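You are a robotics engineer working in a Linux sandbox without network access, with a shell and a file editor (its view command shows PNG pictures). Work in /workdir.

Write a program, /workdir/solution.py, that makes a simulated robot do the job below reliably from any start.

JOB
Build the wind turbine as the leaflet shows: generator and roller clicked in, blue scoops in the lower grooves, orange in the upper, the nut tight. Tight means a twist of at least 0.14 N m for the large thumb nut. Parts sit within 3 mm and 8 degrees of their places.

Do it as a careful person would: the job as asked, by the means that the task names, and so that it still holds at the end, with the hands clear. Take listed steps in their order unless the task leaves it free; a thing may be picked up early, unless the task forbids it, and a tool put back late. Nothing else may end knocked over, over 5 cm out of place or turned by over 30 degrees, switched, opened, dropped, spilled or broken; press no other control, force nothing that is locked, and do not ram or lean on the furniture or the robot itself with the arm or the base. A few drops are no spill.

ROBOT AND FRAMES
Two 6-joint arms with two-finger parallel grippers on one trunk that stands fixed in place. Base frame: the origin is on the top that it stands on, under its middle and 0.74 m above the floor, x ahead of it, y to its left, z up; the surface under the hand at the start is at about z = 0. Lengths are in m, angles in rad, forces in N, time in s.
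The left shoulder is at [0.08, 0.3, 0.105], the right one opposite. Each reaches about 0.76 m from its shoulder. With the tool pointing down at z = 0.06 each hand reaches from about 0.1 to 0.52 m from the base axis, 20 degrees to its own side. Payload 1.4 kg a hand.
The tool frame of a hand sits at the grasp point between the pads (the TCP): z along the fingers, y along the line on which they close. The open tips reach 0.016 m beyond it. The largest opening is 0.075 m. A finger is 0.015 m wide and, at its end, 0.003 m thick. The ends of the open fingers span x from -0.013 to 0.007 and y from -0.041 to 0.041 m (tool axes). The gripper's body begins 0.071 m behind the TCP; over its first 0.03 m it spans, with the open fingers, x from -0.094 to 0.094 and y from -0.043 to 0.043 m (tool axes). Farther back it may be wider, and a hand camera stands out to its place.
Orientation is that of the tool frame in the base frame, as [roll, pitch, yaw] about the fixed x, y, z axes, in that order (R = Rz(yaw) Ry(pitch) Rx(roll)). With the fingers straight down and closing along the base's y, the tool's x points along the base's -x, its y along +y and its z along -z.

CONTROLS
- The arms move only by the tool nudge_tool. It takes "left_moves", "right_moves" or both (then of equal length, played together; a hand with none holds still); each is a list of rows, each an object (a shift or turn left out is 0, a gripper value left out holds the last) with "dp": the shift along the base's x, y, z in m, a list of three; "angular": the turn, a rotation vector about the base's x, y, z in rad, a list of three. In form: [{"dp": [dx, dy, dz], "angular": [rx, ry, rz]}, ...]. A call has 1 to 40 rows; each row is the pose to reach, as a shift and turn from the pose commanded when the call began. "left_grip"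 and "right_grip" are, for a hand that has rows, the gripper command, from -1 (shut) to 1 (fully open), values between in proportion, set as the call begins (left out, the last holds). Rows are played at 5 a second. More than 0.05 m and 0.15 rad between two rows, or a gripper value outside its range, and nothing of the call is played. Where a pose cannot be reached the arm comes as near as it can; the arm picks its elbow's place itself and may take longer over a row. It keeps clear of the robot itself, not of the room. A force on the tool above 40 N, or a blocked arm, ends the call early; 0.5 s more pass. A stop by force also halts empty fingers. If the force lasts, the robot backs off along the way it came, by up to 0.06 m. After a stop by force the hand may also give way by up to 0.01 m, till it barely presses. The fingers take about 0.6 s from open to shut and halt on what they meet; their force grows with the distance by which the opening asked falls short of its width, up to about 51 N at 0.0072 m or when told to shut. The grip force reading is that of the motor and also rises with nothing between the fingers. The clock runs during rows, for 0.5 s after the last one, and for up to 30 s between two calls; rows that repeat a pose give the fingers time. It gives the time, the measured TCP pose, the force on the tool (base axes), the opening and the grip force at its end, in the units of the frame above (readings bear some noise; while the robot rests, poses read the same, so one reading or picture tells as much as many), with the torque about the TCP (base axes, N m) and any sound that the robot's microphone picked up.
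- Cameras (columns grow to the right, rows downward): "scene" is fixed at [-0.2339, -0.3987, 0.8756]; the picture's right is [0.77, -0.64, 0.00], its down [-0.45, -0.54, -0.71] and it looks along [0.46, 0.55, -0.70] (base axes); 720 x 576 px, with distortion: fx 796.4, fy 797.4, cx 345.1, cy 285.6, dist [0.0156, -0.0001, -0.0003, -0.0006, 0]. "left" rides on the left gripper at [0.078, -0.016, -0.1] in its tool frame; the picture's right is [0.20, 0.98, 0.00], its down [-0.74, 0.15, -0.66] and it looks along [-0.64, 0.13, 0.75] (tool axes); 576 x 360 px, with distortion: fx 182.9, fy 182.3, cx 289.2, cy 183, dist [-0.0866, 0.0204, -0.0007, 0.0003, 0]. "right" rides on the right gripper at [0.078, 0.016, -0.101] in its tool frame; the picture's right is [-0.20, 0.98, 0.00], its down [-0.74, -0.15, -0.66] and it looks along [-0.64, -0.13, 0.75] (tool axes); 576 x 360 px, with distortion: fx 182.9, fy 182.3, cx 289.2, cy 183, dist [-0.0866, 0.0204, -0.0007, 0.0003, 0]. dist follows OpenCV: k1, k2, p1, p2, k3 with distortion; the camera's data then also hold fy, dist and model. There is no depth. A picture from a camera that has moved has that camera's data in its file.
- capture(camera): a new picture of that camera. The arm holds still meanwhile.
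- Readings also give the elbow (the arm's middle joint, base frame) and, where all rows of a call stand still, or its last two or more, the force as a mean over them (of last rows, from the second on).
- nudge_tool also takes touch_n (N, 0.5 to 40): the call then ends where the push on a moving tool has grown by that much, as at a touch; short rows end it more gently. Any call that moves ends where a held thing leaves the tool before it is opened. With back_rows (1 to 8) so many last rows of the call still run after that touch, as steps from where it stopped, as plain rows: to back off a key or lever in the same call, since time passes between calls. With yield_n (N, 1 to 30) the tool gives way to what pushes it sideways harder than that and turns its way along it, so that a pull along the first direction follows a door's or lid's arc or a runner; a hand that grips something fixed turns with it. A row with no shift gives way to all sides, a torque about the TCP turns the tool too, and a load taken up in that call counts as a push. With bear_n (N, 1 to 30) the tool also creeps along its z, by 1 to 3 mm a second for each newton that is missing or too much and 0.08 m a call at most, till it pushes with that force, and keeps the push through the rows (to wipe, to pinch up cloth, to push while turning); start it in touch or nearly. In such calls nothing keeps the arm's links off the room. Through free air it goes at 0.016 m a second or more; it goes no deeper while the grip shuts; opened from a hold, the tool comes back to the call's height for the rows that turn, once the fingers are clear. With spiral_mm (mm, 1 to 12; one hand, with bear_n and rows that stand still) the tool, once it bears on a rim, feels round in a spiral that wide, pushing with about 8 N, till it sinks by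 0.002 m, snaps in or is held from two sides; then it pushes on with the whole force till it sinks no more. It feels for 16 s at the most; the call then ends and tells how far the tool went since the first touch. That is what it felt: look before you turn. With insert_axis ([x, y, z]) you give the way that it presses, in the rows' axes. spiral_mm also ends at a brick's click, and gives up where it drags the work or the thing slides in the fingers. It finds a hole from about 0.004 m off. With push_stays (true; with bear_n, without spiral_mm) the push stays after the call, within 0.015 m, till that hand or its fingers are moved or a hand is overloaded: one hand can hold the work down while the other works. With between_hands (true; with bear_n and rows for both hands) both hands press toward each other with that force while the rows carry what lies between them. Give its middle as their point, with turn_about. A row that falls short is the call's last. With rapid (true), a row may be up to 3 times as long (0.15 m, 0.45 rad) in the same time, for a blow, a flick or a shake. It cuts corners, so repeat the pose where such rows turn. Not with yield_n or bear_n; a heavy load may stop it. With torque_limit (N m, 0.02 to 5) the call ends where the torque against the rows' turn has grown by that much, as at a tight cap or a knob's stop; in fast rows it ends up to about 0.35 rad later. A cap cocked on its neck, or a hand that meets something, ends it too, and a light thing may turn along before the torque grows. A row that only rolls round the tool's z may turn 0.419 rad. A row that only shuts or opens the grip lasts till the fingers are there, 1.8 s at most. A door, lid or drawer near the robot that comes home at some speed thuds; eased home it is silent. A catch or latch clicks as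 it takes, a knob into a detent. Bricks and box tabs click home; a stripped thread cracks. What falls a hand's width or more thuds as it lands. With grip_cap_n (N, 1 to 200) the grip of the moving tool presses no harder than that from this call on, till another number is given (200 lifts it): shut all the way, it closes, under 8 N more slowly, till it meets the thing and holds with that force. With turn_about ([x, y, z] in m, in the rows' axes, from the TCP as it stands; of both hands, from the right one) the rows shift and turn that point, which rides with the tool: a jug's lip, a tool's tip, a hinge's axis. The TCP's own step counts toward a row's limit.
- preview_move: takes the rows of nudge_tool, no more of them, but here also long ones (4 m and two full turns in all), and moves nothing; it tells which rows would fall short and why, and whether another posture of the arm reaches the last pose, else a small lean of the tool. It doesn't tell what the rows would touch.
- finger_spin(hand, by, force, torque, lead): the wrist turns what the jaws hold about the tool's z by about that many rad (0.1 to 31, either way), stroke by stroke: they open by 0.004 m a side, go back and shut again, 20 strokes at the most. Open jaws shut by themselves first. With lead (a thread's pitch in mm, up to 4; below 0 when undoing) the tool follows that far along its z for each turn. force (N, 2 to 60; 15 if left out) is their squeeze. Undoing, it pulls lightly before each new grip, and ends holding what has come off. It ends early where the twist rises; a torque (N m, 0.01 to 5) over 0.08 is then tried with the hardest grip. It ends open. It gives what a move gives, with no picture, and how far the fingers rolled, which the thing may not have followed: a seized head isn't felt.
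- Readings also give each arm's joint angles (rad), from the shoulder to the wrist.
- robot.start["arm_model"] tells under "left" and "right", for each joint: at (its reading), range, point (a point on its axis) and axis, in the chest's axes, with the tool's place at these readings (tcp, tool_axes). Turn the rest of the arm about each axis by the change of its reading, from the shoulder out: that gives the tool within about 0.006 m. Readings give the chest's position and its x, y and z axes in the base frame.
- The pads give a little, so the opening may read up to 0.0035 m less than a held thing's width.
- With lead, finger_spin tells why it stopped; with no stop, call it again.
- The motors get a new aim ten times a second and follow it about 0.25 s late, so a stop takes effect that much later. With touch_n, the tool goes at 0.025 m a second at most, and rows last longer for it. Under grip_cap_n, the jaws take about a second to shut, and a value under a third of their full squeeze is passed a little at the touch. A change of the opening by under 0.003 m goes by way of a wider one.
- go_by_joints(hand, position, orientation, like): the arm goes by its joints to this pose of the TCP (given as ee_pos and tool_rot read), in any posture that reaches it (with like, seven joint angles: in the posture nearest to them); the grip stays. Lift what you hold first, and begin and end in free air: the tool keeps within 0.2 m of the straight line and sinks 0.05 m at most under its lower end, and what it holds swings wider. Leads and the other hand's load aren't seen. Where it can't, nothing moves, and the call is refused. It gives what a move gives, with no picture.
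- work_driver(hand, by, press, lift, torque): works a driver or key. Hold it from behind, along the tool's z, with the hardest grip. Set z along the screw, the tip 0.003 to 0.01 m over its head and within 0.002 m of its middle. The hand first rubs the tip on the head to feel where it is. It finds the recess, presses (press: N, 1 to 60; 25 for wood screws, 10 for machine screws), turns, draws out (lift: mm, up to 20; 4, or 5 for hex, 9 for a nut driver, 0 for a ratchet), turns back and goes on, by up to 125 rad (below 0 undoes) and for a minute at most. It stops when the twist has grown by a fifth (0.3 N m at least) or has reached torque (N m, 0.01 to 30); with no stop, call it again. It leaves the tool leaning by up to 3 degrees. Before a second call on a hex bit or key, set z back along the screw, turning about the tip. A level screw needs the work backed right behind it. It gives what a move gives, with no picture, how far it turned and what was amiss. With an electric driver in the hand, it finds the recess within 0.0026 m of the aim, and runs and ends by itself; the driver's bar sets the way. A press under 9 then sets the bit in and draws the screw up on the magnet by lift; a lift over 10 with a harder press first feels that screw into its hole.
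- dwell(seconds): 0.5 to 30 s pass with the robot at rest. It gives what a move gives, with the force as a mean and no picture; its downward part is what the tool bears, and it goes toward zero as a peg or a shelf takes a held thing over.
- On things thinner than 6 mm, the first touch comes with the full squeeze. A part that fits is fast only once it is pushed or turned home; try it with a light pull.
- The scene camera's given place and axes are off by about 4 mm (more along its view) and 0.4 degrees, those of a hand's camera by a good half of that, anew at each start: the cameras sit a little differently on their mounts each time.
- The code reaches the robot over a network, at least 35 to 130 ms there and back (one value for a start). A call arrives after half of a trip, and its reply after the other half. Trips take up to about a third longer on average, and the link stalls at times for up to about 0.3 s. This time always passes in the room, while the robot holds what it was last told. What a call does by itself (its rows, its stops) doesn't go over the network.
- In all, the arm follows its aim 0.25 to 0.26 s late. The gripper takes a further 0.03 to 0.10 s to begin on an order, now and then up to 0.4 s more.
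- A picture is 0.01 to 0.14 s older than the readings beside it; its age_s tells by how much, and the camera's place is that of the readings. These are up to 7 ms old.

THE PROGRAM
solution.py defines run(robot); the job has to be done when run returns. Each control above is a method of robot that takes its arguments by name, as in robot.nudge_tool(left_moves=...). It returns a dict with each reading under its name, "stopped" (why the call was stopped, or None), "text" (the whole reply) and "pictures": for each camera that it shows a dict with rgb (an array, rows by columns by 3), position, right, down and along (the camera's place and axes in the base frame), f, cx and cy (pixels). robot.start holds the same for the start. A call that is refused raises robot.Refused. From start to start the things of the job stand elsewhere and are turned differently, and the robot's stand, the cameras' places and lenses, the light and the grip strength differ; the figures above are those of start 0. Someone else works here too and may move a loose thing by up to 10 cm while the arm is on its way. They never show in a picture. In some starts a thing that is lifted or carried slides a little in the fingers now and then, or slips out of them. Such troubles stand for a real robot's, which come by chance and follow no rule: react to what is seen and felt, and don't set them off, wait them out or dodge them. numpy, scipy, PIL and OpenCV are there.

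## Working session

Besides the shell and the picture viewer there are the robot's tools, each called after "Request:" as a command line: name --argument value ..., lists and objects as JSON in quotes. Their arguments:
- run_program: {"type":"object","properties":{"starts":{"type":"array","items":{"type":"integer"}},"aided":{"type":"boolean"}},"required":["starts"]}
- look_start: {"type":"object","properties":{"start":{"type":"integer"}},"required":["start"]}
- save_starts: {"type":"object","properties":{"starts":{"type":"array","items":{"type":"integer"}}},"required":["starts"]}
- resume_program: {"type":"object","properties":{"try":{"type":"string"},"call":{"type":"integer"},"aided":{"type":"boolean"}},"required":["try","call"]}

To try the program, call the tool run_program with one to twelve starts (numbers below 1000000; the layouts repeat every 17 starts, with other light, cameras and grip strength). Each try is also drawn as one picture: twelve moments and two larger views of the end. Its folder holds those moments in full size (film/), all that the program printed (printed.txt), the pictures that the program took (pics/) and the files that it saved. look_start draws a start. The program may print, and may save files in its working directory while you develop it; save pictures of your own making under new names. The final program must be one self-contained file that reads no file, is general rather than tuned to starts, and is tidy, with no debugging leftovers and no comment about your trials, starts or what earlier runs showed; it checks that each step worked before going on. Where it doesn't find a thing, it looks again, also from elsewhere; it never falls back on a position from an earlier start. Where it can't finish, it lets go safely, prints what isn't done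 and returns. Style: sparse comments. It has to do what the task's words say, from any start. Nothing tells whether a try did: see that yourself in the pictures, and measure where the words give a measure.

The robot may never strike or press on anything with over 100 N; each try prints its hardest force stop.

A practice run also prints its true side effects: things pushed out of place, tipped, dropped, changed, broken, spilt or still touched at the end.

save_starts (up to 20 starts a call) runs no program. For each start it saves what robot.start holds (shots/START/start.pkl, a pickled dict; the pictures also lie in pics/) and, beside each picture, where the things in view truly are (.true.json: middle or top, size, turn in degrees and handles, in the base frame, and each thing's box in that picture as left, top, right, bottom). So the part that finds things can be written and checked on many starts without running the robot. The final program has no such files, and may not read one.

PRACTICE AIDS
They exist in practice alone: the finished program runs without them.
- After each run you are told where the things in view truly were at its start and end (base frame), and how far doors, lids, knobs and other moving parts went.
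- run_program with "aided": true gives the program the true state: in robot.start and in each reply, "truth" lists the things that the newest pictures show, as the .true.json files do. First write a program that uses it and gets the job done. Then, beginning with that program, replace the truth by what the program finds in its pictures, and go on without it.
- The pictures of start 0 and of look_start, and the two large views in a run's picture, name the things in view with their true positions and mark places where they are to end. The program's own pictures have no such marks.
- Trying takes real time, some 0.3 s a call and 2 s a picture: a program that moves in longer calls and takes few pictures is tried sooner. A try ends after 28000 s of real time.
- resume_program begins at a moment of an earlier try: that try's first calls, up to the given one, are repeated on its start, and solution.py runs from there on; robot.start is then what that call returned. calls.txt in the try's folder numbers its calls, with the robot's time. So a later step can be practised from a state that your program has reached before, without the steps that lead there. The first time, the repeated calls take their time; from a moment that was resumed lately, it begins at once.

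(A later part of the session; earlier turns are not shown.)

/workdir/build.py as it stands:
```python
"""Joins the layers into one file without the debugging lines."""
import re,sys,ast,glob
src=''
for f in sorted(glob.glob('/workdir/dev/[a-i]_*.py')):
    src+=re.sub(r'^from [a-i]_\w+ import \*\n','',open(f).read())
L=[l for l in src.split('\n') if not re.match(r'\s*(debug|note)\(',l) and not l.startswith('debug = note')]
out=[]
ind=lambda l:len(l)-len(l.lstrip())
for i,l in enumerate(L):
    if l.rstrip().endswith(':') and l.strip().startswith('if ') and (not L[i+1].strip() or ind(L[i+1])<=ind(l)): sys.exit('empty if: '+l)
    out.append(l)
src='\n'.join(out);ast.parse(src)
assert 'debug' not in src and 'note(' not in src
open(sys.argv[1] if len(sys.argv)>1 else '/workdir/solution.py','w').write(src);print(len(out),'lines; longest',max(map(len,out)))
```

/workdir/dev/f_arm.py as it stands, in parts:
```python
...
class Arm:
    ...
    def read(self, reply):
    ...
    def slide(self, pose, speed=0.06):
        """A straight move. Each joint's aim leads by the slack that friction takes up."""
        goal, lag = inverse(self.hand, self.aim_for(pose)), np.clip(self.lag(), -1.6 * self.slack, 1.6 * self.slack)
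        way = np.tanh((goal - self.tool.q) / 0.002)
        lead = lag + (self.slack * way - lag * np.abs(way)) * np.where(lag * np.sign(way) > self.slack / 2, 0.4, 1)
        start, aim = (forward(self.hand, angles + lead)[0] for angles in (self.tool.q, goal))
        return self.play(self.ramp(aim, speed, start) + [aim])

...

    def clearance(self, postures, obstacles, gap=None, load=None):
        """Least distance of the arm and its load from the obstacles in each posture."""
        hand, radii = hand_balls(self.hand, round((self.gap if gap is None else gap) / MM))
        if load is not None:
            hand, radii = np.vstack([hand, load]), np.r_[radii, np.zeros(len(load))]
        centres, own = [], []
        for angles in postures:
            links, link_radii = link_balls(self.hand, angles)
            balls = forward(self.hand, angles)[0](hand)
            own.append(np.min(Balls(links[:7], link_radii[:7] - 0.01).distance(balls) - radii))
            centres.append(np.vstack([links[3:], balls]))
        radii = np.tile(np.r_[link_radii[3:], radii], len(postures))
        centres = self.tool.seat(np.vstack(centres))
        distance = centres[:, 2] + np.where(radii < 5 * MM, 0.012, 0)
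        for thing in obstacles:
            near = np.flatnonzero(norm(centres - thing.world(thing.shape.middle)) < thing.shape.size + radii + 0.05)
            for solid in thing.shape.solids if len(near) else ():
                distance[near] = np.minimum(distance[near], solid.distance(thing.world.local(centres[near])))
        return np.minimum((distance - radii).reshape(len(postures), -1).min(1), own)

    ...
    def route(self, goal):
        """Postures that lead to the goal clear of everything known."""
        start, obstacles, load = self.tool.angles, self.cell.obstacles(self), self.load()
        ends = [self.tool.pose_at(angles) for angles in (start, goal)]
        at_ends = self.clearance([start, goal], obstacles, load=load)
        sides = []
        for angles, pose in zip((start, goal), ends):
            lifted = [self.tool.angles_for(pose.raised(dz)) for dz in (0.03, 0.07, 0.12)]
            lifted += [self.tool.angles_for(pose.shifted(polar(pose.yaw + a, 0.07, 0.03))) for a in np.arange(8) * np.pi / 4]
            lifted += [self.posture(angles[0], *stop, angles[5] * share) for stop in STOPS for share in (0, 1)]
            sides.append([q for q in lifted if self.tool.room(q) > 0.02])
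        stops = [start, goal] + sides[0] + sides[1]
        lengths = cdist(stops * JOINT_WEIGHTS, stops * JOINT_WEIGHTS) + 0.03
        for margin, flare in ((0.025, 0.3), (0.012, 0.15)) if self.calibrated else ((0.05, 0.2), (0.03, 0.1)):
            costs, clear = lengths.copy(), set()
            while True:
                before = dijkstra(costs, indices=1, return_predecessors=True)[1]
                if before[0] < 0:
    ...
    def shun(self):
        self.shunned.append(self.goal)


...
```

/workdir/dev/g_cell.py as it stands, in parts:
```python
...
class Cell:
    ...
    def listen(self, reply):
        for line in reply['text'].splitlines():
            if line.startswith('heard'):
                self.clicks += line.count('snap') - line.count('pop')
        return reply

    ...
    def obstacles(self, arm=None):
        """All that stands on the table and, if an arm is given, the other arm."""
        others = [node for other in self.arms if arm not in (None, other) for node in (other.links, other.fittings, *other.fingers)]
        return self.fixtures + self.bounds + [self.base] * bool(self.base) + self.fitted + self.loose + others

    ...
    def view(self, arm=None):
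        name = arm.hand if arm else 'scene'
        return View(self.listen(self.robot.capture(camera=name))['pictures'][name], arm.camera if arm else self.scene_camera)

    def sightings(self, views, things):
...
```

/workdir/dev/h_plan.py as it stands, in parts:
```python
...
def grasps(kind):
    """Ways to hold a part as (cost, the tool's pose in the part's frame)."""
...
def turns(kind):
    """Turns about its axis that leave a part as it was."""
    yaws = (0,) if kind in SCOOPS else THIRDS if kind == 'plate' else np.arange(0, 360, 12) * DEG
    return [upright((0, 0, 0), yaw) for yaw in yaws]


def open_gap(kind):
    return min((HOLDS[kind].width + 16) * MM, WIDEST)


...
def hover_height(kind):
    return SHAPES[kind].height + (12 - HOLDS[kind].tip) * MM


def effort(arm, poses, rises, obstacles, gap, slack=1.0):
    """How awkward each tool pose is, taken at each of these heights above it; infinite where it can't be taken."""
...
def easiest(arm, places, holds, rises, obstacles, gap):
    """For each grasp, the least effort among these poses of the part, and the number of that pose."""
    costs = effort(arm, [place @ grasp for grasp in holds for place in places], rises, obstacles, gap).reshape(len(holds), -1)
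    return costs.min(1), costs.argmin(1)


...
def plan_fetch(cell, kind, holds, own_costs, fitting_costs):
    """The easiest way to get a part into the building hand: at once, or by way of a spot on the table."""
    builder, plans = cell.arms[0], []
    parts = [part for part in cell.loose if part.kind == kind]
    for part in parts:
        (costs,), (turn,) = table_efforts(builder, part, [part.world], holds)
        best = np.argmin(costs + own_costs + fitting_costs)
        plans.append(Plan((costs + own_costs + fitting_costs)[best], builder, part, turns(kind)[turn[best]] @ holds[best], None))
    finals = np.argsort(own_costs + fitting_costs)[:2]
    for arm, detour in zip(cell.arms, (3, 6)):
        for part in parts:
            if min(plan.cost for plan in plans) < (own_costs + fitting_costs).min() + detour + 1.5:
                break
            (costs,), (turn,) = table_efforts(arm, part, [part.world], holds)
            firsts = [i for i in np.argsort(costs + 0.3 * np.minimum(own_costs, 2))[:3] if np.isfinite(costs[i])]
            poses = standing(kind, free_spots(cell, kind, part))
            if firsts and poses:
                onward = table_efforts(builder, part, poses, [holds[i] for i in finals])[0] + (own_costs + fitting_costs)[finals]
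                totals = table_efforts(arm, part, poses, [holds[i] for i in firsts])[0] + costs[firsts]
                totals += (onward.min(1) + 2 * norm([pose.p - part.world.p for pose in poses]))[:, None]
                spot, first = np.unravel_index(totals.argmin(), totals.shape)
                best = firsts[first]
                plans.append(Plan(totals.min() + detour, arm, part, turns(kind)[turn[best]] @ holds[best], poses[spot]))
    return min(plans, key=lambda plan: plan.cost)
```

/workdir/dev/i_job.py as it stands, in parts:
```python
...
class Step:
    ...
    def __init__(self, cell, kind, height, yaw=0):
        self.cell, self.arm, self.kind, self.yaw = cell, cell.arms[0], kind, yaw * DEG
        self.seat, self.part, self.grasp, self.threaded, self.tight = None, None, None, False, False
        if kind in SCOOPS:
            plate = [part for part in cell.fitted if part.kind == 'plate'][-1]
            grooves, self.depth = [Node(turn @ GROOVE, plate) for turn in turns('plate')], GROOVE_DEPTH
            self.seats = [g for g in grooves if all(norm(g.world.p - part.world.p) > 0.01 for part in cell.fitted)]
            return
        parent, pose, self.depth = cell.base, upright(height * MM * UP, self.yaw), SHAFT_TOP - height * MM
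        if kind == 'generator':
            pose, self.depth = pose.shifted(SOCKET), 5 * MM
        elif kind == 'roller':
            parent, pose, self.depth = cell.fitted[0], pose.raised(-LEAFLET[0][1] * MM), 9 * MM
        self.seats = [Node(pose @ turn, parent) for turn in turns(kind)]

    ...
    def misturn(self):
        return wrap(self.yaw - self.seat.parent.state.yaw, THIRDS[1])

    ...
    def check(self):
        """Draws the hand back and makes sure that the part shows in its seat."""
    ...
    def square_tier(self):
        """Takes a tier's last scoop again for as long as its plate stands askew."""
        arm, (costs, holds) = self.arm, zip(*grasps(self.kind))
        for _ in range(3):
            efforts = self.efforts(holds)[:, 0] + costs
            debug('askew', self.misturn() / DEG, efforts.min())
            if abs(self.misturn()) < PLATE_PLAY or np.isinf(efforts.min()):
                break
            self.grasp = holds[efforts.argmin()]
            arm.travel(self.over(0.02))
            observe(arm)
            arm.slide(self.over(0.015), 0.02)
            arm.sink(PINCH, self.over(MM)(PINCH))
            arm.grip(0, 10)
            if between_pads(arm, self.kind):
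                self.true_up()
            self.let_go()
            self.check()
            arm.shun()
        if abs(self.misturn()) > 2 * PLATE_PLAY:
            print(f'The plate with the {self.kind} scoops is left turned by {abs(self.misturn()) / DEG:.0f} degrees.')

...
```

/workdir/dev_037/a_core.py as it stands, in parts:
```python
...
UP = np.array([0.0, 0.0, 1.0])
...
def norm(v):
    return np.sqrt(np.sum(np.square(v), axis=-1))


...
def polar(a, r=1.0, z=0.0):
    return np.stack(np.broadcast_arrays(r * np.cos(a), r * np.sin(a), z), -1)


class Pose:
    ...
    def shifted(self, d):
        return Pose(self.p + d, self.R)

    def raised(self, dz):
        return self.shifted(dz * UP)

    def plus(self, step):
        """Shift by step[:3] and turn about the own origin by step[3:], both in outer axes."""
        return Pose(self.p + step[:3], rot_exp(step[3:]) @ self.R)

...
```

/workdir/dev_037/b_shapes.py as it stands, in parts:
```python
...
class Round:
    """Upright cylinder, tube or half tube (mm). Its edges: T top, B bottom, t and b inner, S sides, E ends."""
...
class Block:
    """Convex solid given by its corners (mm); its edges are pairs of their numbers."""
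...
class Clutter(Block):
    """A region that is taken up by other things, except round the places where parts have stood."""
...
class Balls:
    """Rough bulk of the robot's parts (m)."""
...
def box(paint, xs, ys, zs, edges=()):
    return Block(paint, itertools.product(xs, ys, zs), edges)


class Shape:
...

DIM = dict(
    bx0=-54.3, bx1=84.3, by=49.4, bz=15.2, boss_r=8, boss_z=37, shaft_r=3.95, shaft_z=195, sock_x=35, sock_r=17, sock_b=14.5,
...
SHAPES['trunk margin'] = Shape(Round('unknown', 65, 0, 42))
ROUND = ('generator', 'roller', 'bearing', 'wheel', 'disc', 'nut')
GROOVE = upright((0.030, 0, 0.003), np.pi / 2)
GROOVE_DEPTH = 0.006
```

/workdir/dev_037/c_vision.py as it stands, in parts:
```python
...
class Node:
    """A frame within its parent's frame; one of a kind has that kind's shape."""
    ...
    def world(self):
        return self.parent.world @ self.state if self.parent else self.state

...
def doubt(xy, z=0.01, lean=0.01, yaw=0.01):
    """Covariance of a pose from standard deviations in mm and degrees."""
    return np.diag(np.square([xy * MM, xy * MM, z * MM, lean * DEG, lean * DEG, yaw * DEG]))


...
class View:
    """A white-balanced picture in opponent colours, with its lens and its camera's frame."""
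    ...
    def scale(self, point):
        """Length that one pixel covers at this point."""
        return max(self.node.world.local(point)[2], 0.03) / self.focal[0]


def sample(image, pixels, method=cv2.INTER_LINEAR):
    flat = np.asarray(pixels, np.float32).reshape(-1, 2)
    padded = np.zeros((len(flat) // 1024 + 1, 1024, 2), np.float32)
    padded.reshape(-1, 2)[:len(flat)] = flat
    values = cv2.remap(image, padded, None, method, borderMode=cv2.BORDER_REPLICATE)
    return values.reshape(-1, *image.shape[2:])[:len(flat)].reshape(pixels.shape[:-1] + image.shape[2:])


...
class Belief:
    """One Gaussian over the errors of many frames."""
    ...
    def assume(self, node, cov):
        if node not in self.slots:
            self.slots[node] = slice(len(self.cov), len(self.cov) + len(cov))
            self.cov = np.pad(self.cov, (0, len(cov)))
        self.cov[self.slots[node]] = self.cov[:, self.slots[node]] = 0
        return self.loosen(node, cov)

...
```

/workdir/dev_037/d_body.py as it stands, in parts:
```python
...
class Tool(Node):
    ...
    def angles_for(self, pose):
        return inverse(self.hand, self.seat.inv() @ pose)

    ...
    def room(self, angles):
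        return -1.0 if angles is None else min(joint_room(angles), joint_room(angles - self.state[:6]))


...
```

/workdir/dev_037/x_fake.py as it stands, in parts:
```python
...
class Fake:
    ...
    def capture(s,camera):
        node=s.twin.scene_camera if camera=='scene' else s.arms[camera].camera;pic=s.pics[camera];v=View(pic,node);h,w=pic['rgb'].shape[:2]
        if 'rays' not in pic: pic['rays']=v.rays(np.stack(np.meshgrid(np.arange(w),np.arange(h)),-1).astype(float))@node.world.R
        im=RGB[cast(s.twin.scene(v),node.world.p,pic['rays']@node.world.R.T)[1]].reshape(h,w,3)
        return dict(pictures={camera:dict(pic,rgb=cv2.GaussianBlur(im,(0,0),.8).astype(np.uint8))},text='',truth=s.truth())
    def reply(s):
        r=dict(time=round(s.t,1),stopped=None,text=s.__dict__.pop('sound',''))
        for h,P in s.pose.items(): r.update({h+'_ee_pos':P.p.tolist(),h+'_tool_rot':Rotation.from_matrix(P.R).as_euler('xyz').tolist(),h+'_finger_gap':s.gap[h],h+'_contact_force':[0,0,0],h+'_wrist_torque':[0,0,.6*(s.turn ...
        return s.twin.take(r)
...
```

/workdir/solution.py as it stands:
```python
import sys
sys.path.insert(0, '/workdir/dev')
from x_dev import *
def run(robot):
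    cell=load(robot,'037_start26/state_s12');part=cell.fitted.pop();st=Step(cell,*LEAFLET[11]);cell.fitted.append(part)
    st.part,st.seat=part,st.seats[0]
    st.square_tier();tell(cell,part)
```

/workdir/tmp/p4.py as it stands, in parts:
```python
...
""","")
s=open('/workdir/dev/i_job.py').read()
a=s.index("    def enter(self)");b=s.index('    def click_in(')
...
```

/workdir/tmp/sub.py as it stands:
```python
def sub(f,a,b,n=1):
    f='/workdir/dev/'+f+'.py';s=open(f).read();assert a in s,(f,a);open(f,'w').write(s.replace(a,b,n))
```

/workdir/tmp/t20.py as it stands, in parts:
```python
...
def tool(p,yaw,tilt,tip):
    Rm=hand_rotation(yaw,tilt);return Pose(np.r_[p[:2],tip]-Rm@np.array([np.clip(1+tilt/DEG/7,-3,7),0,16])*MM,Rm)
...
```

```bash
cd /workdir && cat dev/c_vision.py dev/e_find.py
```

```text
from b_shapes import *


# ------------------------------------------------------------------ vision

def twists_about(points, axes):
    """Motions (shift at the origin, turn) of unit turns about these axes, one a column."""
    return np.hstack([np.cross(points, axes), axes]).T


class Node:
    """A frame within its parent's frame; one of a kind has that kind's shape."""

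    def __init__(self, pose, parent=None, kind=None):
        self.state, self.parent, self.kind, self.shape = pose, parent, kind, SHAPES.get(kind)

    @property
    def world(self):
        return self.parent.world @ self.state if self.parent else self.state

    def chain(self):
        return [self] + (self.parent.chain() if self.parent else [])

    def correct(self, state, step):
        self.state = state.plus(step)

    def twists(self):
        axes = self.parent.world.R if self.parent else np.eye(3)
        return np.hstack([np.vstack([axes, 0 * axes]), twists_about(self.world.p, axes.T)])


def doubt(xy, z=0.01, lean=0.01, yaw=0.01):
    """Covariance of a pose from standard deviations in mm and degrees."""
    return np.diag(np.square([xy * MM, xy * MM, z * MM, lean * DEG, lean * DEG, yaw * DEG]))


def camera_pose(picture):
    u, _, vt = np.linalg.svd(np.array([picture['right'], picture['down'], picture['along']]).T)
    return Pose(picture['position'], u @ vt)


class View:
    """A white-balanced picture in opponent colours, with its lens and its camera's frame."""

    def __init__(self, picture, node):
        self.node = node
        self.focal = np.array([picture['f'], picture.get('fy', picture['f'])])
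        self.centre = np.array([picture['cx'], picture['cy']])
        self.dist = np.array(picture.get('dist', np.zeros(5)), float)
        rgb = np.asarray(picture['rgb'], np.float32)
        coarse = cv2.resize(rgb, None, fx=0.125, fy=0.125, interpolation=cv2.INTER_AREA).reshape(-1, 3)
        coarse = coarse[coarse.mean(1) >= 0.7 * np.percentile(coarse.mean(1), 70)]
        tint = np.median(coarse / (coarse.mean(1, keepdims=True) + 1e-3), axis=0)
        self.image = cv2.transform(rgb, OPPONENT * np.float32(140 / np.median(coarse.mean(1)) / tint))
        self.limits = np.array(rgb.shape[1::-1]) - 1

    def project(self, points):
        q = self.node.world.local(points)
        z = np.maximum(q[..., 2], 0.3 * norm(q) + 1e-9)
        x, y = q[..., 0] / z, q[..., 1] / z
        k1, k2, p1, p2, k3 = self.dist
        rr = x * x + y * y
        k = 1 + rr * (k1 + rr * (k2 + rr * k3))
        return np.stack([x * k + 2 * p1 * x * y + p2 * (rr + 2 * x * x),
                         y * k + p1 * (rr + 2 * y * y) + 2 * p2 * x * y], -1) * self.focal + self.centre

    def rays(self, pixels):
        flat = cv2.undistortPointsIter(((pixels - self.centre) / self.focal).reshape(-1, 1, 2), np.eye(3), self.dist,
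                                       None, None, (cv2.TERM_CRITERIA_COUNT, 12, 0))[:, 0]
        return unit(np.c_[flat, np.ones(len(flat))]) @ self.node.world.R.T

    def inside(self, pixels, margin=2.0):
        return np.all((pixels >= margin) & (pixels <= self.limits - margin), axis=-1)

    def scale(self, point):
        """Length that one pixel covers at this point."""
        return max(self.node.world.local(point)[2], 0.03) / self.focal[0]


def sample(image, pixels, method=cv2.INTER_LINEAR):
    flat = np.asarray(pixels, np.float32).reshape(-1, 2)
    padded = np.zeros((len(flat) // 1024 + 1, 1024, 2), np.float32)
    padded.reshape(-1, 2)[:len(flat)] = flat
    values = cv2.remap(image, padded, None, method, borderMode=cv2.BORDER_REPLICATE)
    return values.reshape(-1, *image.shape[2:])[:len(flat)].reshape(pixels.shape[:-1] + image.shape[2:])


def cast(things, eye, rays):
    """Distance to the first of the things that each ray meets, and the paint there."""
    depth, paint = np.full(len(rays), np.inf), np.zeros(len(rays), int)
    for thing in things:
        pose = thing.world
        middle = pose(thing.shape.middle) - eye
        along = np.maximum(rays @ middle, 0)
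        near = np.flatnonzero(middle @ middle - along ** 2 < thing.shape.size ** 2)
        own_eye, own_rays = pose.local(eye), rays[near] @ pose.R
        for solid in thing.shape.solids if len(near) else ():
            t = solid.depth(own_eye, own_rays)
            closer = t < depth[near]
            depth[near[closer]], paint[near[closer]] = t[closer], solid.paint
    return depth, paint


EDGE_NOISE = 0.5


class Outline:
    """The visible edges of a thing in a view, each with the likeliest steps in colour across it."""

    def __init__(self, view, thing, scene, reach):
        self.view, self.thing, self.count, self.found = view, thing, 0, 0
        pose, eye = thing.world, view.node.world.p
        step = 3 * view.scale(pose(thing.shape.middle))
        curves = [c for solid in thing.shape.solids for c in solid.curves(pose.local(eye), step)]
        if not curves:
            return
        points, tangents, outs = (np.vstack(part) for part in zip(*curves))
        pixels = view.project(pose(points))
        keep = np.flatnonzero(view.inside(pixels, 3))
        sight = pose(points[keep] + 0.2 * MM * outs[keep]) - eye
        keep = keep[cast(scene, eye, unit(sight))[0] > norm(sight) - 0.1 * MM]
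        if not len(keep):
            return
        pixels = pixels[keep]
        along = unit(view.project(pose(points[keep] + 0.1 * MM * tangents[keep])) - pixels)
        across = along[:, ::-1] * (1, -1)
        paints = cast(scene, eye, view.rays(np.vstack([pixels - across, pixels + across])))[1].reshape(2, -1)
        change = SHADES[paints[1]] - SHADES[paints[0]]
        coloured = norm(change[:, 1:]) > 20
        shiny = (paints == PAINT['steel']).any(0) & (np.abs(change[:, 0]) < 65) & ~coloured
        good = (paints[0] != paints[1]) & (coloured | shiny | (np.abs(change[:, 0]) > 30))
        good &= (paints != PAINT['unknown']).all(0)
        good &= (paints != PAINT['print']).all(0) | (paints == PAINT['black']).any(0)
        if not good.any():
            return
        change[shiny, 0] = 45
        probe = change * np.where(coloured[:, None], (0.01, 1, 1), (1, 0, 0))
        probe = (probe / np.maximum(np.sum(probe * change, 1, keepdims=True), 1))[good]
        self.index = keep[good]
        self.points, self.across, self.count = points[keep[good]], across[good], int(good.sum())
        beside = view.project(pose(self.points + MM * outs[keep[good]])) - pixels[good]
        self.outward = np.sign(np.sum(beside * self.across, 1))
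        offsets = np.arange(-reach - 1, reach + 1.01, 0.5)
        grid = pixels[good, None] + offsets[:, None] * self.across[:, None]
        strip = sample(view.image, grid + np.array([-1, 0, 1])[:, None, None, None] * along[good, None], cv2.INTER_CUBIC)
        profile = np.einsum('nkc,nc->nk', strip.mean(0), probe)
        slope = (profile[:, 3:] + profile[:, 2:-1] - profile[:, 1:-2] - profile[:, :-3]) / 2
        slope = np.where(shiny[good, None], np.abs(slope), slope)
        before, here, after = slope[:, :-2], slope[:, 1:-1], slope[:, 2:]
        strength = np.where((here >= before) & (here > after) & (here > 0.06), here, 0)
        where = offsets[2:-3] + 0.25 + 0.25 * (after - before) / np.maximum(2 * here - before - after, 1e-6)
        best = np.argsort(-strength, axis=1)[:, :3]
        strength = np.take_along_axis(strength, best, 1)
        self.contrast, self.strength = strength, strength / np.maximum(strength[:, :1], 0.2)
        self.steps = np.take_along_axis(where, best, 1) + np.sum(pixels[good] * self.across, 1, keepdims=True)

    def misfit(self, slack):
        """Misses (pixels), their weights, and their gradients for a motion of the thing."""
        points = self.thing.world(self.points)
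        seen = np.sum(self.view.project(points + 1e-5 * np.eye(4, 3)[:, None]) * self.across, -1)
        misses = seen[3][:, None] - self.steps
        trust = self.strength ** 2 / (1 + (misses / slack) ** 2) ** 2
        rows, pick = np.arange(self.count), trust.argmax(1)
        self.miss, self.weight = misses[rows, pick], trust[rows, pick]
        self.found = int(np.sum((np.abs(self.miss) < 1.0) & (self.weight > 0)))
        self.evidence = np.sum(np.minimum(self.contrast[rows, pick], 0.3) / (1 + (self.miss / 0.8) ** 4))
        gradient = (seen[:3] - seen[3]).T / 1e-5
        return self.miss, self.weight, np.hstack([gradient, np.cross(points, gradient)])

    def information(self, slack):
        """Normal equations for a motion of the thing against the camera; the last column is their right side."""
        miss, weight, gradient = self.misfit(slack)
        J = np.hstack([gradient, miss[:, None], self.across, self.outward[:, None]])
        A = J.T @ (J * weight[:, None]) / EDGE_NOISE ** 2
        # A whole outline may lie a little off or look a little too wide; that is eliminated here.
        rides_along = self.view.node.parent and self.thing.parent is self.view.node.parent
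        bias = np.square((0.3, 0.3, 0.6) if rides_along else (0.15, 0.15, 0.15))
        return A[:6, :7] - A[:6, 7:] @ np.linalg.solve(A[7:, 7:] + np.diag(1 / bias), A[7:, :7])


def matched(outlines, thing=None):
    """How many edge points were found, and how many should show."""
    own = [o for o in outlines if thing is None or o.thing is thing]
    return sum(o.found for o in own), sum(o.count for o in own)


def agrees(outlines, thing, share):
    """Whether this share of the thing's edges was found, or too little of it shows to tell."""
    found, count = matched(outlines, thing)
    return count < 10 or found >= share * count


class Belief:
    """One Gaussian over the errors of many frames."""

    def __init__(self):
        self.slots, self.cov = {}, np.zeros((0, 0))

    def assume(self, node, cov):
        if node not in self.slots:
            self.slots[node] = slice(len(self.cov), len(self.cov) + len(cov))
            self.cov = np.pad(self.cov, (0, len(cov)))
        self.cov[self.slots[node]] = self.cov[:, self.slots[node]] = 0
        return self.loosen(node, cov)

    def loosen(self, node, cov):
        if node.kind in ROUND:
            spin = np.r_[0, 0, 0, node.state.R[:, 2]]
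            cov = (np.eye(6) - np.outer(spin, spin)) @ cov @ (np.eye(6) - np.outer(spin, spin))
        self.cov[self.slots[node], self.slots[node]] += cov
        return self

    def forget_all_but(self, things, kinds):
        """Drops the frames of these kinds that are no longer among the things."""
        kept = {node: slot for node, slot in self.slots.items() if node.kind not in kinds or node in things}
        index = np.r_[tuple(kept.values())]
        self.cov = self.cov[np.ix_(index, index)]
        self.slots = {node: slice(*np.searchsorted(index, (slot.start, slot.stop))) for node, slot in kept.items()}

    def fade(self, node, keep, variance):
        """Keeps a share of each of the node's errors and makes the rest unknown again."""
        self.cov[self.slots[node]] *= keep[:, None]
        self.cov[:, self.slots[node]] *= keep
        self.loosen(node, np.diag(variance * (1 - keep ** 2)))
        node.correct(node.state * keep, 0)

    def attach(self, node, parent, keep):
        """Makes the node ride with a new parent. The matrix keep maps its errors to those that remain."""
        motion = self.twists(node) - self.twists(parent)
        node.state, node.parent = parent.world.inv() @ node.world, parent
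        change = np.eye(len(self.cov))
        change[self.slots[node]] = keep @ np.linalg.solve(node.twists(), motion)
        self.cov = change @ self.cov @ change.T
        return self

    def snapshot(self):
        return {node: node.state for node in self.slots}, self.cov.copy()

    def restore(self, snapshot):
        self.apply(snapshot[0], np.zeros(len(self.cov)))
        self.cov = snapshot[1].copy()

    def apply(self, states, step):
        for node, slot in self.slots.items():
            node.correct(states[node], step[slot])

    def twists(self, node):
        T = np.zeros((6, len(self.cov)))
        for link in node.chain():
            if link in self.slots:
                T[:, self.slots[link]] = link.twists()
        return T

    def fit(self, sightings, reaches, guess=0):
        """Moves the frames till the outlines match. A sighting is (view, things to match, all that may hide them)."""
        states, prior = self.snapshot()
        step, outlines = np.zeros(len(prior)) + guess, []
        self.apply(states, step)
        for reach in reaches:
            outlines = [Outline(view, thing, scene, reach) for view, things, scene in sightings for thing in things]
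            outlines = [o for o in outlines if o.count]
            for slack in (0.7, 0.45, 0.3):
                H, g = np.zeros_like(prior), np.zeros(len(prior))
                for outline in outlines:
                    A = outline.information(max(slack * reach, 0.9))
                    T = self.twists(outline.thing) - self.twists(outline.view.node)
                    H += T.T @ A[:, :6] @ T
                    g += T.T @ A[:, 6]
                cov = np.linalg.solve(np.eye(len(prior)) + prior @ H, prior)
                self.cov, step = (cov + cov.T) / 2, cov @ (H @ step - g)
                self.apply(states, step)
        return outlines
from d_body import *


# ----------------------------------------------------------- finding parts

SCOOPS = ('blue', 'orange')
HUES = {'pine': (163, 210, 0.2), 'green': (135, 170, 0.35), 'blue': (230, 280, 0.33), 'orange': (41, 64, 0.45),
        'yellow': (64, 95, 0.45), 'red': (10, 42, 0.45), 'slate': (205, 295, 0.08)}
# Per kind: the paint that gives it away, that patch's height, a radius within it and radii beyond it (mm).
PATCHES = {'base': ('pine', 13, 40, 100), 'disc': ('green', 3, 45, 60), 'plate': ('white', 3, 47, 57),
           'wheel': ('yellow', 9, 19, 31), 'blue': ('blue', 26, 6, 44), 'orange': ('orange', 26, 6, 44),
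           'generator': ('slate', 13, 10, 31), 'nut': ('black', 8, 11, 26), 'roller': ('red', 6, 4, 16),
           'bearing': ('seal', 8, 7.7, 10.4, 5.2)}
CELL = 0.0015


def paint_map(view, paint):
    """How much each pixel looks like the paint; against the table, it stands out by about 1."""
    if paint == 'seal':
        return np.log(np.maximum(view.image[..., 0], 0) + 6) / -0.175
    light, a, b = cv2.split(cv2.GaussianBlur(view.image, (0, 0), 0.7))
    light = np.maximum(light, 0) + 6
    saturation = np.hypot(a, b) / light
    if paint not in HUES:
        return np.log(light * (1 + saturation)) / -0.7 if paint == 'black' else np.log(light) / 0.22 - 4 * saturation
    low, high, least = HUES[paint]
    if paint == 'slate':
        saturation = np.minimum(saturation, 0.5 - saturation)
    hue = np.degrees(np.arctan2(b, a)) % 360
    return np.clip(np.minimum(hue - low, high - hue) / 4 + 0.5, 0, 1) * np.clip(saturation / least - 0.5, 0, 1)


def table_grid(low, high, z):
    x, y = np.meshgrid(np.arange(low[0], high[0], CELL), np.arange(low[1], high[1], CELL), indexing='ij')
    return np.stack([x, y, np.full_like(x, z)], -1)


def in_sight(view, scene, points):
    flat = points.reshape(-1, 3)
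    sight = flat - view.node.world.p
    free = cast(scene, view.node.world.p, unit(sight))[0] > norm(sight)
    return (free & view.inside(view.project(flat))).reshape(points.shape[:-1])


def bare(view, scene, grid):
    """Where on a grid nothing known covers the picture."""
    coarse, eye = grid[2::4, 2::4], view.node.world.p
    empty = np.isinf(cast(scene, eye, unit(coarse.reshape(-1, 3) - eye))[0]).reshape(coarse.shape[:2])
    return (cv2.resize(np.float32(empty), grid.shape[1::-1]) > 0.6) & view.inside(view.project(grid))


def patch_places(view, paints, kind, scene, low, high):
    """Places between two corners where a patch like the kind's shows, the likeliest first."""
    _, z, *radii = PATCHES[kind]
    beyond = max(radii)
    grid = table_grid(np.subtract(low, beyond * MM), np.add(high, beyond * MM), z * MM)
    values = np.where(bare(view, scene, grid), sample(paints, view.project(grid)), np.float32('nan'))
    score = np.zeros_like(values)
    for way in polar(np.arange(20) * np.pi / 10, MM / CELL)[:, :2]:
        inner, *outer = (np.roll(values, np.round(r * way).astype(int), (0, 1)) for r in radii)
        score += np.nan_to_num(np.clip(inner - np.max(outer, 0), -0.6, 0.6)) / 12
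    score = cv2.GaussianBlur(score, (0, 0), 0.3 if kind == 'bearing' else 1)
    score *= np.all((grid[..., :2] >= low) & (grid[..., :2] <= high), axis=-1)
    while score.max() > 0.12:
        place = grid[np.unravel_index(score.argmax(), score.shape)]
        score[norm(grid - place) < max(0.6 * beyond, 12) * MM] = 0
        yield place * (1, 1, 0)


def stencil(view, thing, margin):
    """A grid of pixels round the thing, with the thing's depth and its softened patch on it."""
    middle = thing.world(thing.shape.middle)
    reach = (thing.shape.size + margin) / view.scale(middle)
    steps = np.linspace(-reach, reach, 48)
    pixels = view.project(middle) + np.stack(np.meshgrid(steps, steps), -1)
    depth, paint = (x.reshape(48, 48) for x in cast([thing], view.node.world.p, view.rays(pixels)))
    patch = np.float32(paint == PAINT[PATCHES[thing.kind][0]])
    return pixels, depth, cv2.GaussianBlur(patch, (0, 0), max(24 / reach, 0.5))


def slide_into_place(view, paints, thing):
    """Shifts the thing on the table to where its patch matches best; gives the match."""
    pixels, _, patch = stencil(view, thing, 20 * MM)
    template = np.float32(1.15 * patch - cv2.GaussianBlur(patch, (0, 0), 2))
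    match = cv2.filter2D(sample(paints, pixels) - 0.5, -1, template, borderType=cv2.BORDER_REPLICATE)[12:37, 12:37]
    row, column = np.unravel_index(match.argmax(), match.shape)
    middle, eye = thing.world(thing.shape.middle), view.node.world.p
    ray = view.rays(view.project(middle) + pixels[row + 12, column + 12] - pixels[24, 24])[0]
    thing.state = thing.state.shifted(eye + ray * (middle - eye)[2] / ray[2] - middle)
    return match.max()


def likeness(view, paints, thing, scene):
    """How well the thing's patch shows where it should, from 0 to 1."""
    pixels, depth, patch = stencil(view, thing, 2 * MM)
    other = cast(scene, view.node.world.p, view.rays(pixels))[0].reshape(depth.shape)
    near = cv2.dilate(np.uint8(np.isfinite(depth)), np.ones((7, 7))) > 0
    shown = near & view.inside(pixels) & (depth <= other)
    least = {'black': 0.75, 'pine': 0.25}.get(PATCHES[thing.kind][0], 0.45)
    if patch[shown].sum() <= least * patch.sum() or patch[shown].std() < 0.1:
        return 0
    (own, shared), (_, seen) = np.cov(patch[shown], sample(paints, pixels)[shown])
    return np.clip(shared / own / 0.7, 0, 1) * max(shared, 0) / np.sqrt(own * seen + 1e-12)


def seal_likeness(view, paints, bearing, scene):
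    """How much of the bearing's seal shows darker than the steel on both its sides, from 0 to 1."""
    _, z, *radii = PATCHES['bearing']
    points = bearing.world(polar(np.arange(24) * np.pi / 12, np.c_[radii], z) * MM)
    seal, *steel = sample(paints, view.project(points), cv2.INTER_CUBIC)
    return max(np.mean(np.clip(3 * (seal - np.max(steel, 0)), -1, 1) * in_sight(view, scene, points[0])), 0) ** 2


def groove_yaw(view, plate, scene):
    """The turn of a plate at which its grooves lie on the darkest lines."""
    arc = np.linspace(0.1, np.pi - 0.1, 14)
    lines = GROOVE.p + polar(arc, np.array([[17.0], [14.3], [19.7]]) * MM, GROOVE_DEPTH)
    yaws = np.arange(0, 360, 2) * DEG
    points = np.array([upright(plate.world.p, yaw)(lines) for yaw in yaws])
    light = sample(view.image, view.project(points))[..., 0]
    darker = np.clip(light[:, 1:].min(1) - light[:, 0], -10, 30) * in_sight(view, scene, points[:, 0] + 2 * MM * UP)
    return yaws[darker.sum(1).reshape(3, -1).sum(0).argmax()]


def overlaps(thing, scene):
    if thing.kind == 'base':
        return False
    body = thing.shape.solids[0]
    foot = thing.world(polar(body.arc(MM), body.radius - MM, 2.7 * MM))
    return any(other.shape.solids[0].distance(other.world.local(foot)).min() < 0.5 * MM for other in scene)


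def match_at(view, paints, kind, place, scene):
    """The best match (score, thing) for a thing of this kind that stands near a place."""
    tries = [Node(upright(place, -np.pi / 2), None, kind)]
    if kind in SCOOPS:
        tries = [Node(upright(place - polar(yaw, 0.008), yaw), None, kind) for yaw in np.arange(0, 360, 20) * DEG]
    if PATCHES[kind][0] in HUES:
        tries.sort(key=lambda thing: -slide_into_place(view, paints, thing))
    matches = []
    for thing in tries[:3]:
        sighting = [(view, [thing], scene + [thing])]
        Belief().assume(thing, doubt(6, yaw=15)).fit(sighting, (np.clip(min(thing.shape.radius / 4, 5 * MM) / view.scale(place), 2, 9),))
        if kind == 'plate':
            thing.state = upright(thing.state.p, groove_yaw(view, thing, scene + [thing]))
        found, count = matched(Belief().assume(thing, doubt(6, yaw=15)).fit(sighting, (3, 2)))
        judge = seal_likeness if kind == 'bearing' else likeness
        alike = 0 if overlaps(thing, scene) else judge(view, paints, thing, scene)
        matches.append((alike * found / max(count, 10), thing))
    return max(matches, key=lambda match: match[0])


def find(view, kind, scene, low, high):
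    """The best match (score, thing) for a thing that stands between two corners and is not yet in the scene."""
    paints, best = paint_map(view, PATCHES[kind][0]), (0.0, None)
    for place in itertools.islice(patch_places(view, paints, kind, scene, low, high), 8):
        best = max(best, match_at(view, paints, kind, place, scene), key=lambda match: match[0])
        if best[0] > 0.85:
            break
    return best
```

```bash
cd /workdir && cp -r dev dev_041 && cat > tmp/e50.py <<'EOF'
from sub import sub
import re
# shapes inlined
f='/workdir/dev/b_shapes.py';s=open(f).read()
a=s.index('DIM = dict(');b=s.index("ROUND = (")
s=s[:a]+'''def finger_shape(side):
    tip = [(x, y, z) for x, z in ((-4.8, 14.4), (7, 14)) for y in (-0.25, 2.3)]
    waist = [(x, y, -15) for x in (-29.5, 7.2) for y in (0.25, 7.45)]
    root = [(x, y, z) for z in (-52, -72) for x in (-58, 7) for y in (2, 24)]
    return Shape(Block('finger', np.multiply(tip + waist, (1, side, 1)), ((0, 4), (3, 7), (0, 2), (2, 3))),
                 Block('unknown', np.multiply(waist + root, (1, side, 1))))


def grooves(paint, radius, top, edges, bore):
    return [Round(paint, radius, 3, top, edges, bore, polar(a, 30), a + np.pi / 2) for a in THIRDS]


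BOX_EDGES = [(i, i + bit) for i in range(8) for bit in (1, 2, 4) if not i & bit]
THIRDS = np.arange(3) * 2 * np.pi / 3
EASEL = ((205, 0), (205, 8), (370, 260), (420, 260), (420, 0))
SHAPES = {
    'base': Shape(box('pine', (-54.3, 84.3), (-49.4, 49.4), (1.2, 15.2), BOX_EDGES), Round('pine', 8, 15.2, 37),
                  Round('steel', 3.95, 37, 195, 'S'), Round('steel', 3, 195, 198),
                  Round('pine', 17, 15.2, 21, '', 14.5, (35, 0)), Round('red', 2.4, 15.2, 27, 'S', at=(69.5, -34)),
                  box('unknown', (-73, 103), (-11, 11), (0, 3))),
    'generator': Shape(Round('slate', 13.6, 2, 23.1, 'TBS'), Round('black', 13.5, 0, 2),
                       Round('brass', 3.4, 23.1, 24.5, 'TB'), Round('steel', 1.2, 24.5, 35)),
    'roller': Shape(Round('red', 6.7, 1, 11.8, 'TBS'), Round('hole', 1.7, 2, 11.85, 'T')),
    'bearing': Shape(Round('steel', 11, 0, 8), Round('black', 9.1, 1, 8.05, 'Tt', 6.3), Round('black', 4.3, 1, 8.05)),
    'wheel': Shape(Round('black', 27.9, 0.7, 8.7, 'TBS'), Round('yellow', 25.1, 1, 8.9, 'T'),
                   Round('yellow', 9, 1, 12.9), Round('hole', 4, 1, 12.95, 'T')),
    'plate': Shape(Round('white', 52, 1.3, 2.9, 'TB'), Round('white', 9, 0, 56, 'TS'), Round('hole', 4, 1, 56.05, 'T'),
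                   *grooves('white', 20.5, 8.8, '', 13.5), *grooves('groove', 18.8, 8.85, 'Tt', 15.2)),
    'blue': Shape(Round('blue', 17.9, 0.9, 52, 'TBtbSE', 16.1, facing=0)),
    'orange': Shape(Round('orange', 17.9, 0.9, 52, 'TBtbSE', 16.1, facing=0)),
    'disc': Shape(Round('green', 52, 1.4, 2.4, 'TB'), Round('green', 9, 0, 14, 'TS'),
                  Round('hole', 3.9, 1, 14.05, 'T')),
    'nut': Shape(Round('black', 14.5, 3, 15, 'TBS'), Round('black', 8, 0, 3), Round('void', 4.2, 1, 15.05, 'T')),
    # The surroundings, in the frame of the turbine's base.
    'leaflets': Shape(*(Block('print', [(x, *yz) for x in xs for yz in EASEL]) for xs in ((-245, 245), (440, 900)))),
    'wall': Shape(box('unknown', (-600, -490), (-600, 600), (0, 900))),
    'other kit': Shape(Clutter((345, 900), (-125, 190), (0, 56))),
    # The robot.
    'finger+': finger_shape(1),
    'finger-': finger_shape(-1),
    'palm': Shape(box('unknown', (-94, 8), (-45, 45), (-95, -64)), Round('unknown', 30, -220, -95, at=(-44, 0))),
    'trunk': Shape(Round('unknown', 53, 0, 30), Round('unknown', 42, 30, 60),
                   Balls(np.linspace((0, 0, 0.08), (-0.16, 0, 0.54), 20), np.full(20, 0.03)),
                   Balls(np.array([(-0.16, 0, 0.6), (-0.115, 0, 0.68)]), np.array([0.04, 0.06])),
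                   *(Round('unknown', 45, 0, 80, at=(60, y)) for y in (-300, 300)),
                   *(box('unknown', (20, 100), (y - 103, y + 103), (0, 22)) for y in (-300, 300))),
    'trunk margin': Shape(Round('unknown', 65, 0, 42)),
}
'''+s[b:]
open(f,'w').write(s)
sub('f_arm','''    def clearance(self, postures''','''    def lift(self, height, speed=0.03):
        """Straight up by this much; where the wrist is at its end, the hand leans outward a little."""
        poses = [self.tool.world.plus(np.r_[height * UP, -lean * self.tool.axes[1]]) for lean in np.arange(8) * 0.02]
        self.slide(max(poses, key=lambda pose: min(self.tool.room(self.tool.angles_for(pose)), -0.01)), speed)

    def clearance(self, postures''')
f='/workdir/dev/i_job.py';s=open(f).read()
s,n=re.subn(r'arm\.slide\((?:self\.)?arm\.tool\.world\.raised\((.*?)\), (0\.0\d)\)',lambda m:f'arm.lift({m[1]}'+('' if m[2]=='0.03' else ', '+m[2])+')',s);print(n)
s=s.replace('''            grooves, self.depth = [Node(turn @ GROOVE, plate) for turn in turns('plate')], GROOVE_DEPTH
            self.seats = [g for g in grooves if all(norm(g.world.p - part.world.p) > 0.01 for part in cell.fitted)]''','''            seats, self.depth = [Node(turn @ GROOVE, plate) for turn in turns('plate')], GROOVE_DEPTH
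            self.seats = [s for s in seats if all(norm(s.world.p - part.world.p) > 0.01 for part in cell.fitted)]''')
open(f,'w').write(s)
EOF
PYTHONPATH=tmp python3 tmp/e50.py; grep -n "lift(" dev/*.py
cat > tmp/t50.py <<'EOF'
import sys,importlib,numpy as np
def get(d):
    sys.path.insert(0,d)
    for m in ('a_core','b_shapes'): sys.modules.pop(m,None)
    import b_shapes;sys.path.pop(0);return b_shapes.SHAPES
A=get('/workdir/dev');B=get('/workdir/dev_041')
assert set(A)==set(B)
for k in A:
    assert len(A[k].solids)==len(B[k].solids),k
    for s,t in zip(A[k].solids,B[k].solids):
        for n,v in vars(s).items():
            w=getattr(t,n)
            ok=(v==w) if isinstance(v,(str,type(None))) else np.allclose(v,w)
            if not ok: print(k,n,v,w)
print('same')
EOF
python3 tmp/t50.py; python3 build.py /tmp/s.py; awk 'length>120{print FILENAME":"FNR": "$0}' dev/[a-i]_*.py | grep -v "debug("
```

```text
6
dev/f_arm.py:128:    def lift(self, height, speed=0.03):
dev/i_job.py:95:    arm.lift(0.02, 0.04)
dev/i_job.py:114:    arm.lift(hover_height(part.kind) + 0.01)
dev/i_job.py:227:            arm.lift(6 * MM, 0.02)
dev/i_job.py:314:            self.arm.lift(0.03)
dev/i_job.py:333:            arm.lift(2 * MM, 0.01)
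dev/i_job.py:387:            arm.lift(rise)
same
1956 lines; longest 139
dev/c_vision.py:145:         strip = sample(view.image, grid + np.array([-1, 0, 1])[:, None, None, None] * along[good, None], cv2.INTER_CUBIC)
dev/e_find.py:143:         Belief().assume(thing, doubt(6, yaw=15)).fit(sighting, (np.clip(min(thing.shape.radius / 4, 5 * MM) / view.scale(place), 2, 9),))
dev/f_arm.py:31:         return Pose(reply[self.hand + '_ee_pos'], Rotation.from_euler('xyz', reply[self.hand + '_tool_rot']).as_matrix())
dev/f_arm.py:107:         """Lowers a point of the tool to a goal by millimetres, steering as it goes. At a touch it eases off and ends."""
dev/f_arm.py:181:             lifted += [self.tool.angles_for(pose.shifted(polar(pose.yaw + a, 0.07, 0.03))) for a in np.arange(8) * np.pi / 4]
dev/g_cell.py:37:         others = [node for other in self.arms if arm not in (None, other) for node in (other.links, other.fittings, *other.fingers)]
dev/g_cell.py:47:         return View(self.listen(self.robot.capture(camera=name))['pictures'][name], arm.camera if arm else self.scene_camera)
dev/g_cell.py:132:                 if arm.tool.room(posture) > 0.02 and arm.clearance([posture], self.obstacles(arm))[0] > (0.02 if arm.calibrated else 0.04):
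dev/h_plan.py:85:     costs = effort(arm, [place @ grasp for grasp in holds for place in places], rises, obstacles, gap).reshape(len(holds), -1)
dev/h_plan.py:92:     spots = np.array([root + polar(a, r, 0.01) for a in np.arange(-80, 81, 5) * DEG for r in np.arange(0.22, 0.47, 0.03)])
dev/h_plan.py:112:     results = [easiest(arm, [pose @ turn for turn in turns(kind)], holds, np.linspace(0, hover_height(kind), 3), obstacles, open_gap(kind))
dev/h_plan.py:124:         plans.append(Plan((costs + own_costs + fitting_costs)[best], builder, part, turns(kind)[turn[best]] @ holds[best], None))
dev/h_plan.py:134:                 onward = table_efforts(builder, part, poses, [holds[i] for i in finals])[0] + (own_costs + fitting_costs)[finals]
```

```bash
cd /workdir && cat > tmp/e51.py <<'EOF'
from sub import sub
sub('i_job','''        """Takes a tier's last scoop again for as long as its plate stands askew."""
        arm, (costs, holds) = self.arm, zip(*grasps(self.kind))
        for _ in range(3):''','''        """Takes a tier's last scoop again if its plate has been knocked askew."""
        arm, (costs, holds) = self.arm, zip(*grasps(self.kind))
        for _ in range(2):''')
sub('i_job','if abs(self.misturn()) < PLATE_PLAY or np.isinf','if abs(self.misturn()) < 1.5 * PLATE_PLAY or np.isinf')
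sub('i_job','''            self.check()
            arm.shun()
''','''            self.check()
''')
sub('c_vision','''        strip = sample(view.image, grid + np.array([-1, 0, 1])[:, None, None, None] * along[good, None], cv2.INTER_CUBIC)
''','''        strip = sample(view.image, np.array([grid + k * along[good, None] for k in (-1, 0, 1)]), cv2.INTER_CUBIC)
''')
sub('e_find','''        sighting = [(view, [thing], scene + [thing])]
        Belief().assume(thing, doubt(6, yaw=15)).fit(sighting, (np.clip(min(thing.shape.radius / 4, 5 * MM) / view.scale(place), 2, 9),))
''','''        sighting = [(view, [thing], scene + [thing])]
        reach = np.clip(min(thing.shape.radius / 4, 5 * MM) / view.scale(place), 2, 9)
        Belief().assume(thing, doubt(6, yaw=15)).fit(sighting, (reach,))
''')
sub('f_arm','''        return Pose(reply[self.hand + '_ee_pos'], Rotation.from_euler('xyz', reply[self.hand + '_tool_rot']).as_matrix())
''','''        turn = Rotation.from_euler('xyz', reply[self.hand + '_tool_rot'])
        return Pose(reply[self.hand + '_ee_pos'], turn.as_matrix())
''')
sub('f_arm','Lowers a point of the tool to a goal by millimetres, steering as it goes. At a touch it eases off and ends.','Steers a point of the tool down to a goal by millimetres. At a touch it eases off and ends.')
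sub('f_arm','''            lifted = [self.tool.angles_for(pose.raised(dz)) for dz in (0.03, 0.07, 0.12)]
            lifted += [self.tool.angles_for(pose.shifted(polar(pose.yaw + a, 0.07, 0.03))) for a in np.arange(8) * np.pi / 4]
''','''            shifts = [*np.outer((0.03, 0.07, 0.12), UP), *polar(pose.yaw + np.arange(8) * np.pi / 4, 0.07, 0.03)]
            lifted = [self.tool.angles_for(pose.shifted(shift)) for shift in shifts]
''')
sub('g_cell','''        others = [node for other in self.arms if arm not in (None, other) for node in (other.links, other.fittings, *other.fingers)]
''','''        others = [node for a in self.arms if arm not in (None, a) for node in (a.links, a.fittings, *a.fingers)]
''')
sub('g_cell','''        name = arm.hand if arm else 'scene'
        return View(self.listen(self.robot.capture(camera=name))['pictures'][name], arm.camera if arm else self.scene_camera)
''','''        name, camera = (arm.hand, arm.camera) if arm else ('scene', self.scene_camera)
        return View(self.listen(self.robot.capture(camera=name))['pictures'][name], camera)
''')
sub('g_cell','''                if arm.tool.room(posture) > 0.02 and arm.clearance([posture], self.obstacles(arm))[0] > (0.02 if arm.calibrated else 0.04):
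''','''                margin = 0.02 if arm.calibrated else 0.04
                if arm.tool.room(posture) > 0.02 and arm.clearance([posture], self.obstacles(arm))[0] > margin:
''')
sub('h_plan','''    costs = effort(arm, [place @ grasp for grasp in holds for place in places], rises, obstacles, gap).reshape(len(holds), -1)
''','''    poses = [place @ grasp for grasp in holds for place in places]
    costs = effort(arm, poses, rises, obstacles, gap).reshape(len(holds), -1)
''')
sub('h_plan','''    spots = np.array([root + polar(a, r, 0.01) for a in np.arange(-80, 81, 5) * DEG for r in np.arange(0.22, 0.47, 0.03)])
''','''    spots = root + polar(np.arange(-80, 81, 5)[:, None] * DEG, np.arange(0.22, 0.47, 0.03), 0.01).reshape(-1, 3)
''')
sub('h_plan','''    results = [easiest(arm, [pose @ turn for turn in turns(kind)], holds, np.linspace(0, hover_height(kind), 3), obstacles, open_gap(kind))
''','''    rises = np.linspace(0, hover_height(kind), 3)
    results = [easiest(arm, [pose @ turn for turn in turns(kind)], holds, rises, obstacles, open_gap(kind))
''')
sub('h_plan','''    builder, plans = cell.arms[0], []
''','''    builder, plans, later_costs = cell.arms[0], [], own_costs + fitting_costs
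''')
sub('h_plan','''        best = np.argmin(costs + own_costs + fitting_costs)
        plans.append(Plan((costs + own_costs + fitting_costs)[best], builder''','''        best = np.argmin(costs + later_costs)
        plans.append(Plan((costs + later_costs)[best], builder''')
sub('h_plan','np.argsort(own_costs + fitting_costs)[:2]','np.argsort(later_costs)[:2]')
sub('h_plan','(own_costs + fitting_costs).min()','later_costs.min()')
sub('h_plan','(own_costs + fitting_costs)[finals]','later_costs[finals]')
EOF
PYTHONPATH=tmp python3 tmp/e51.py; python3 build.py; python3 -m pyflakes solution.py 2>&1 | head
```

```text
1960 lines; longest 120
python3.13: No module named pyflakes
```

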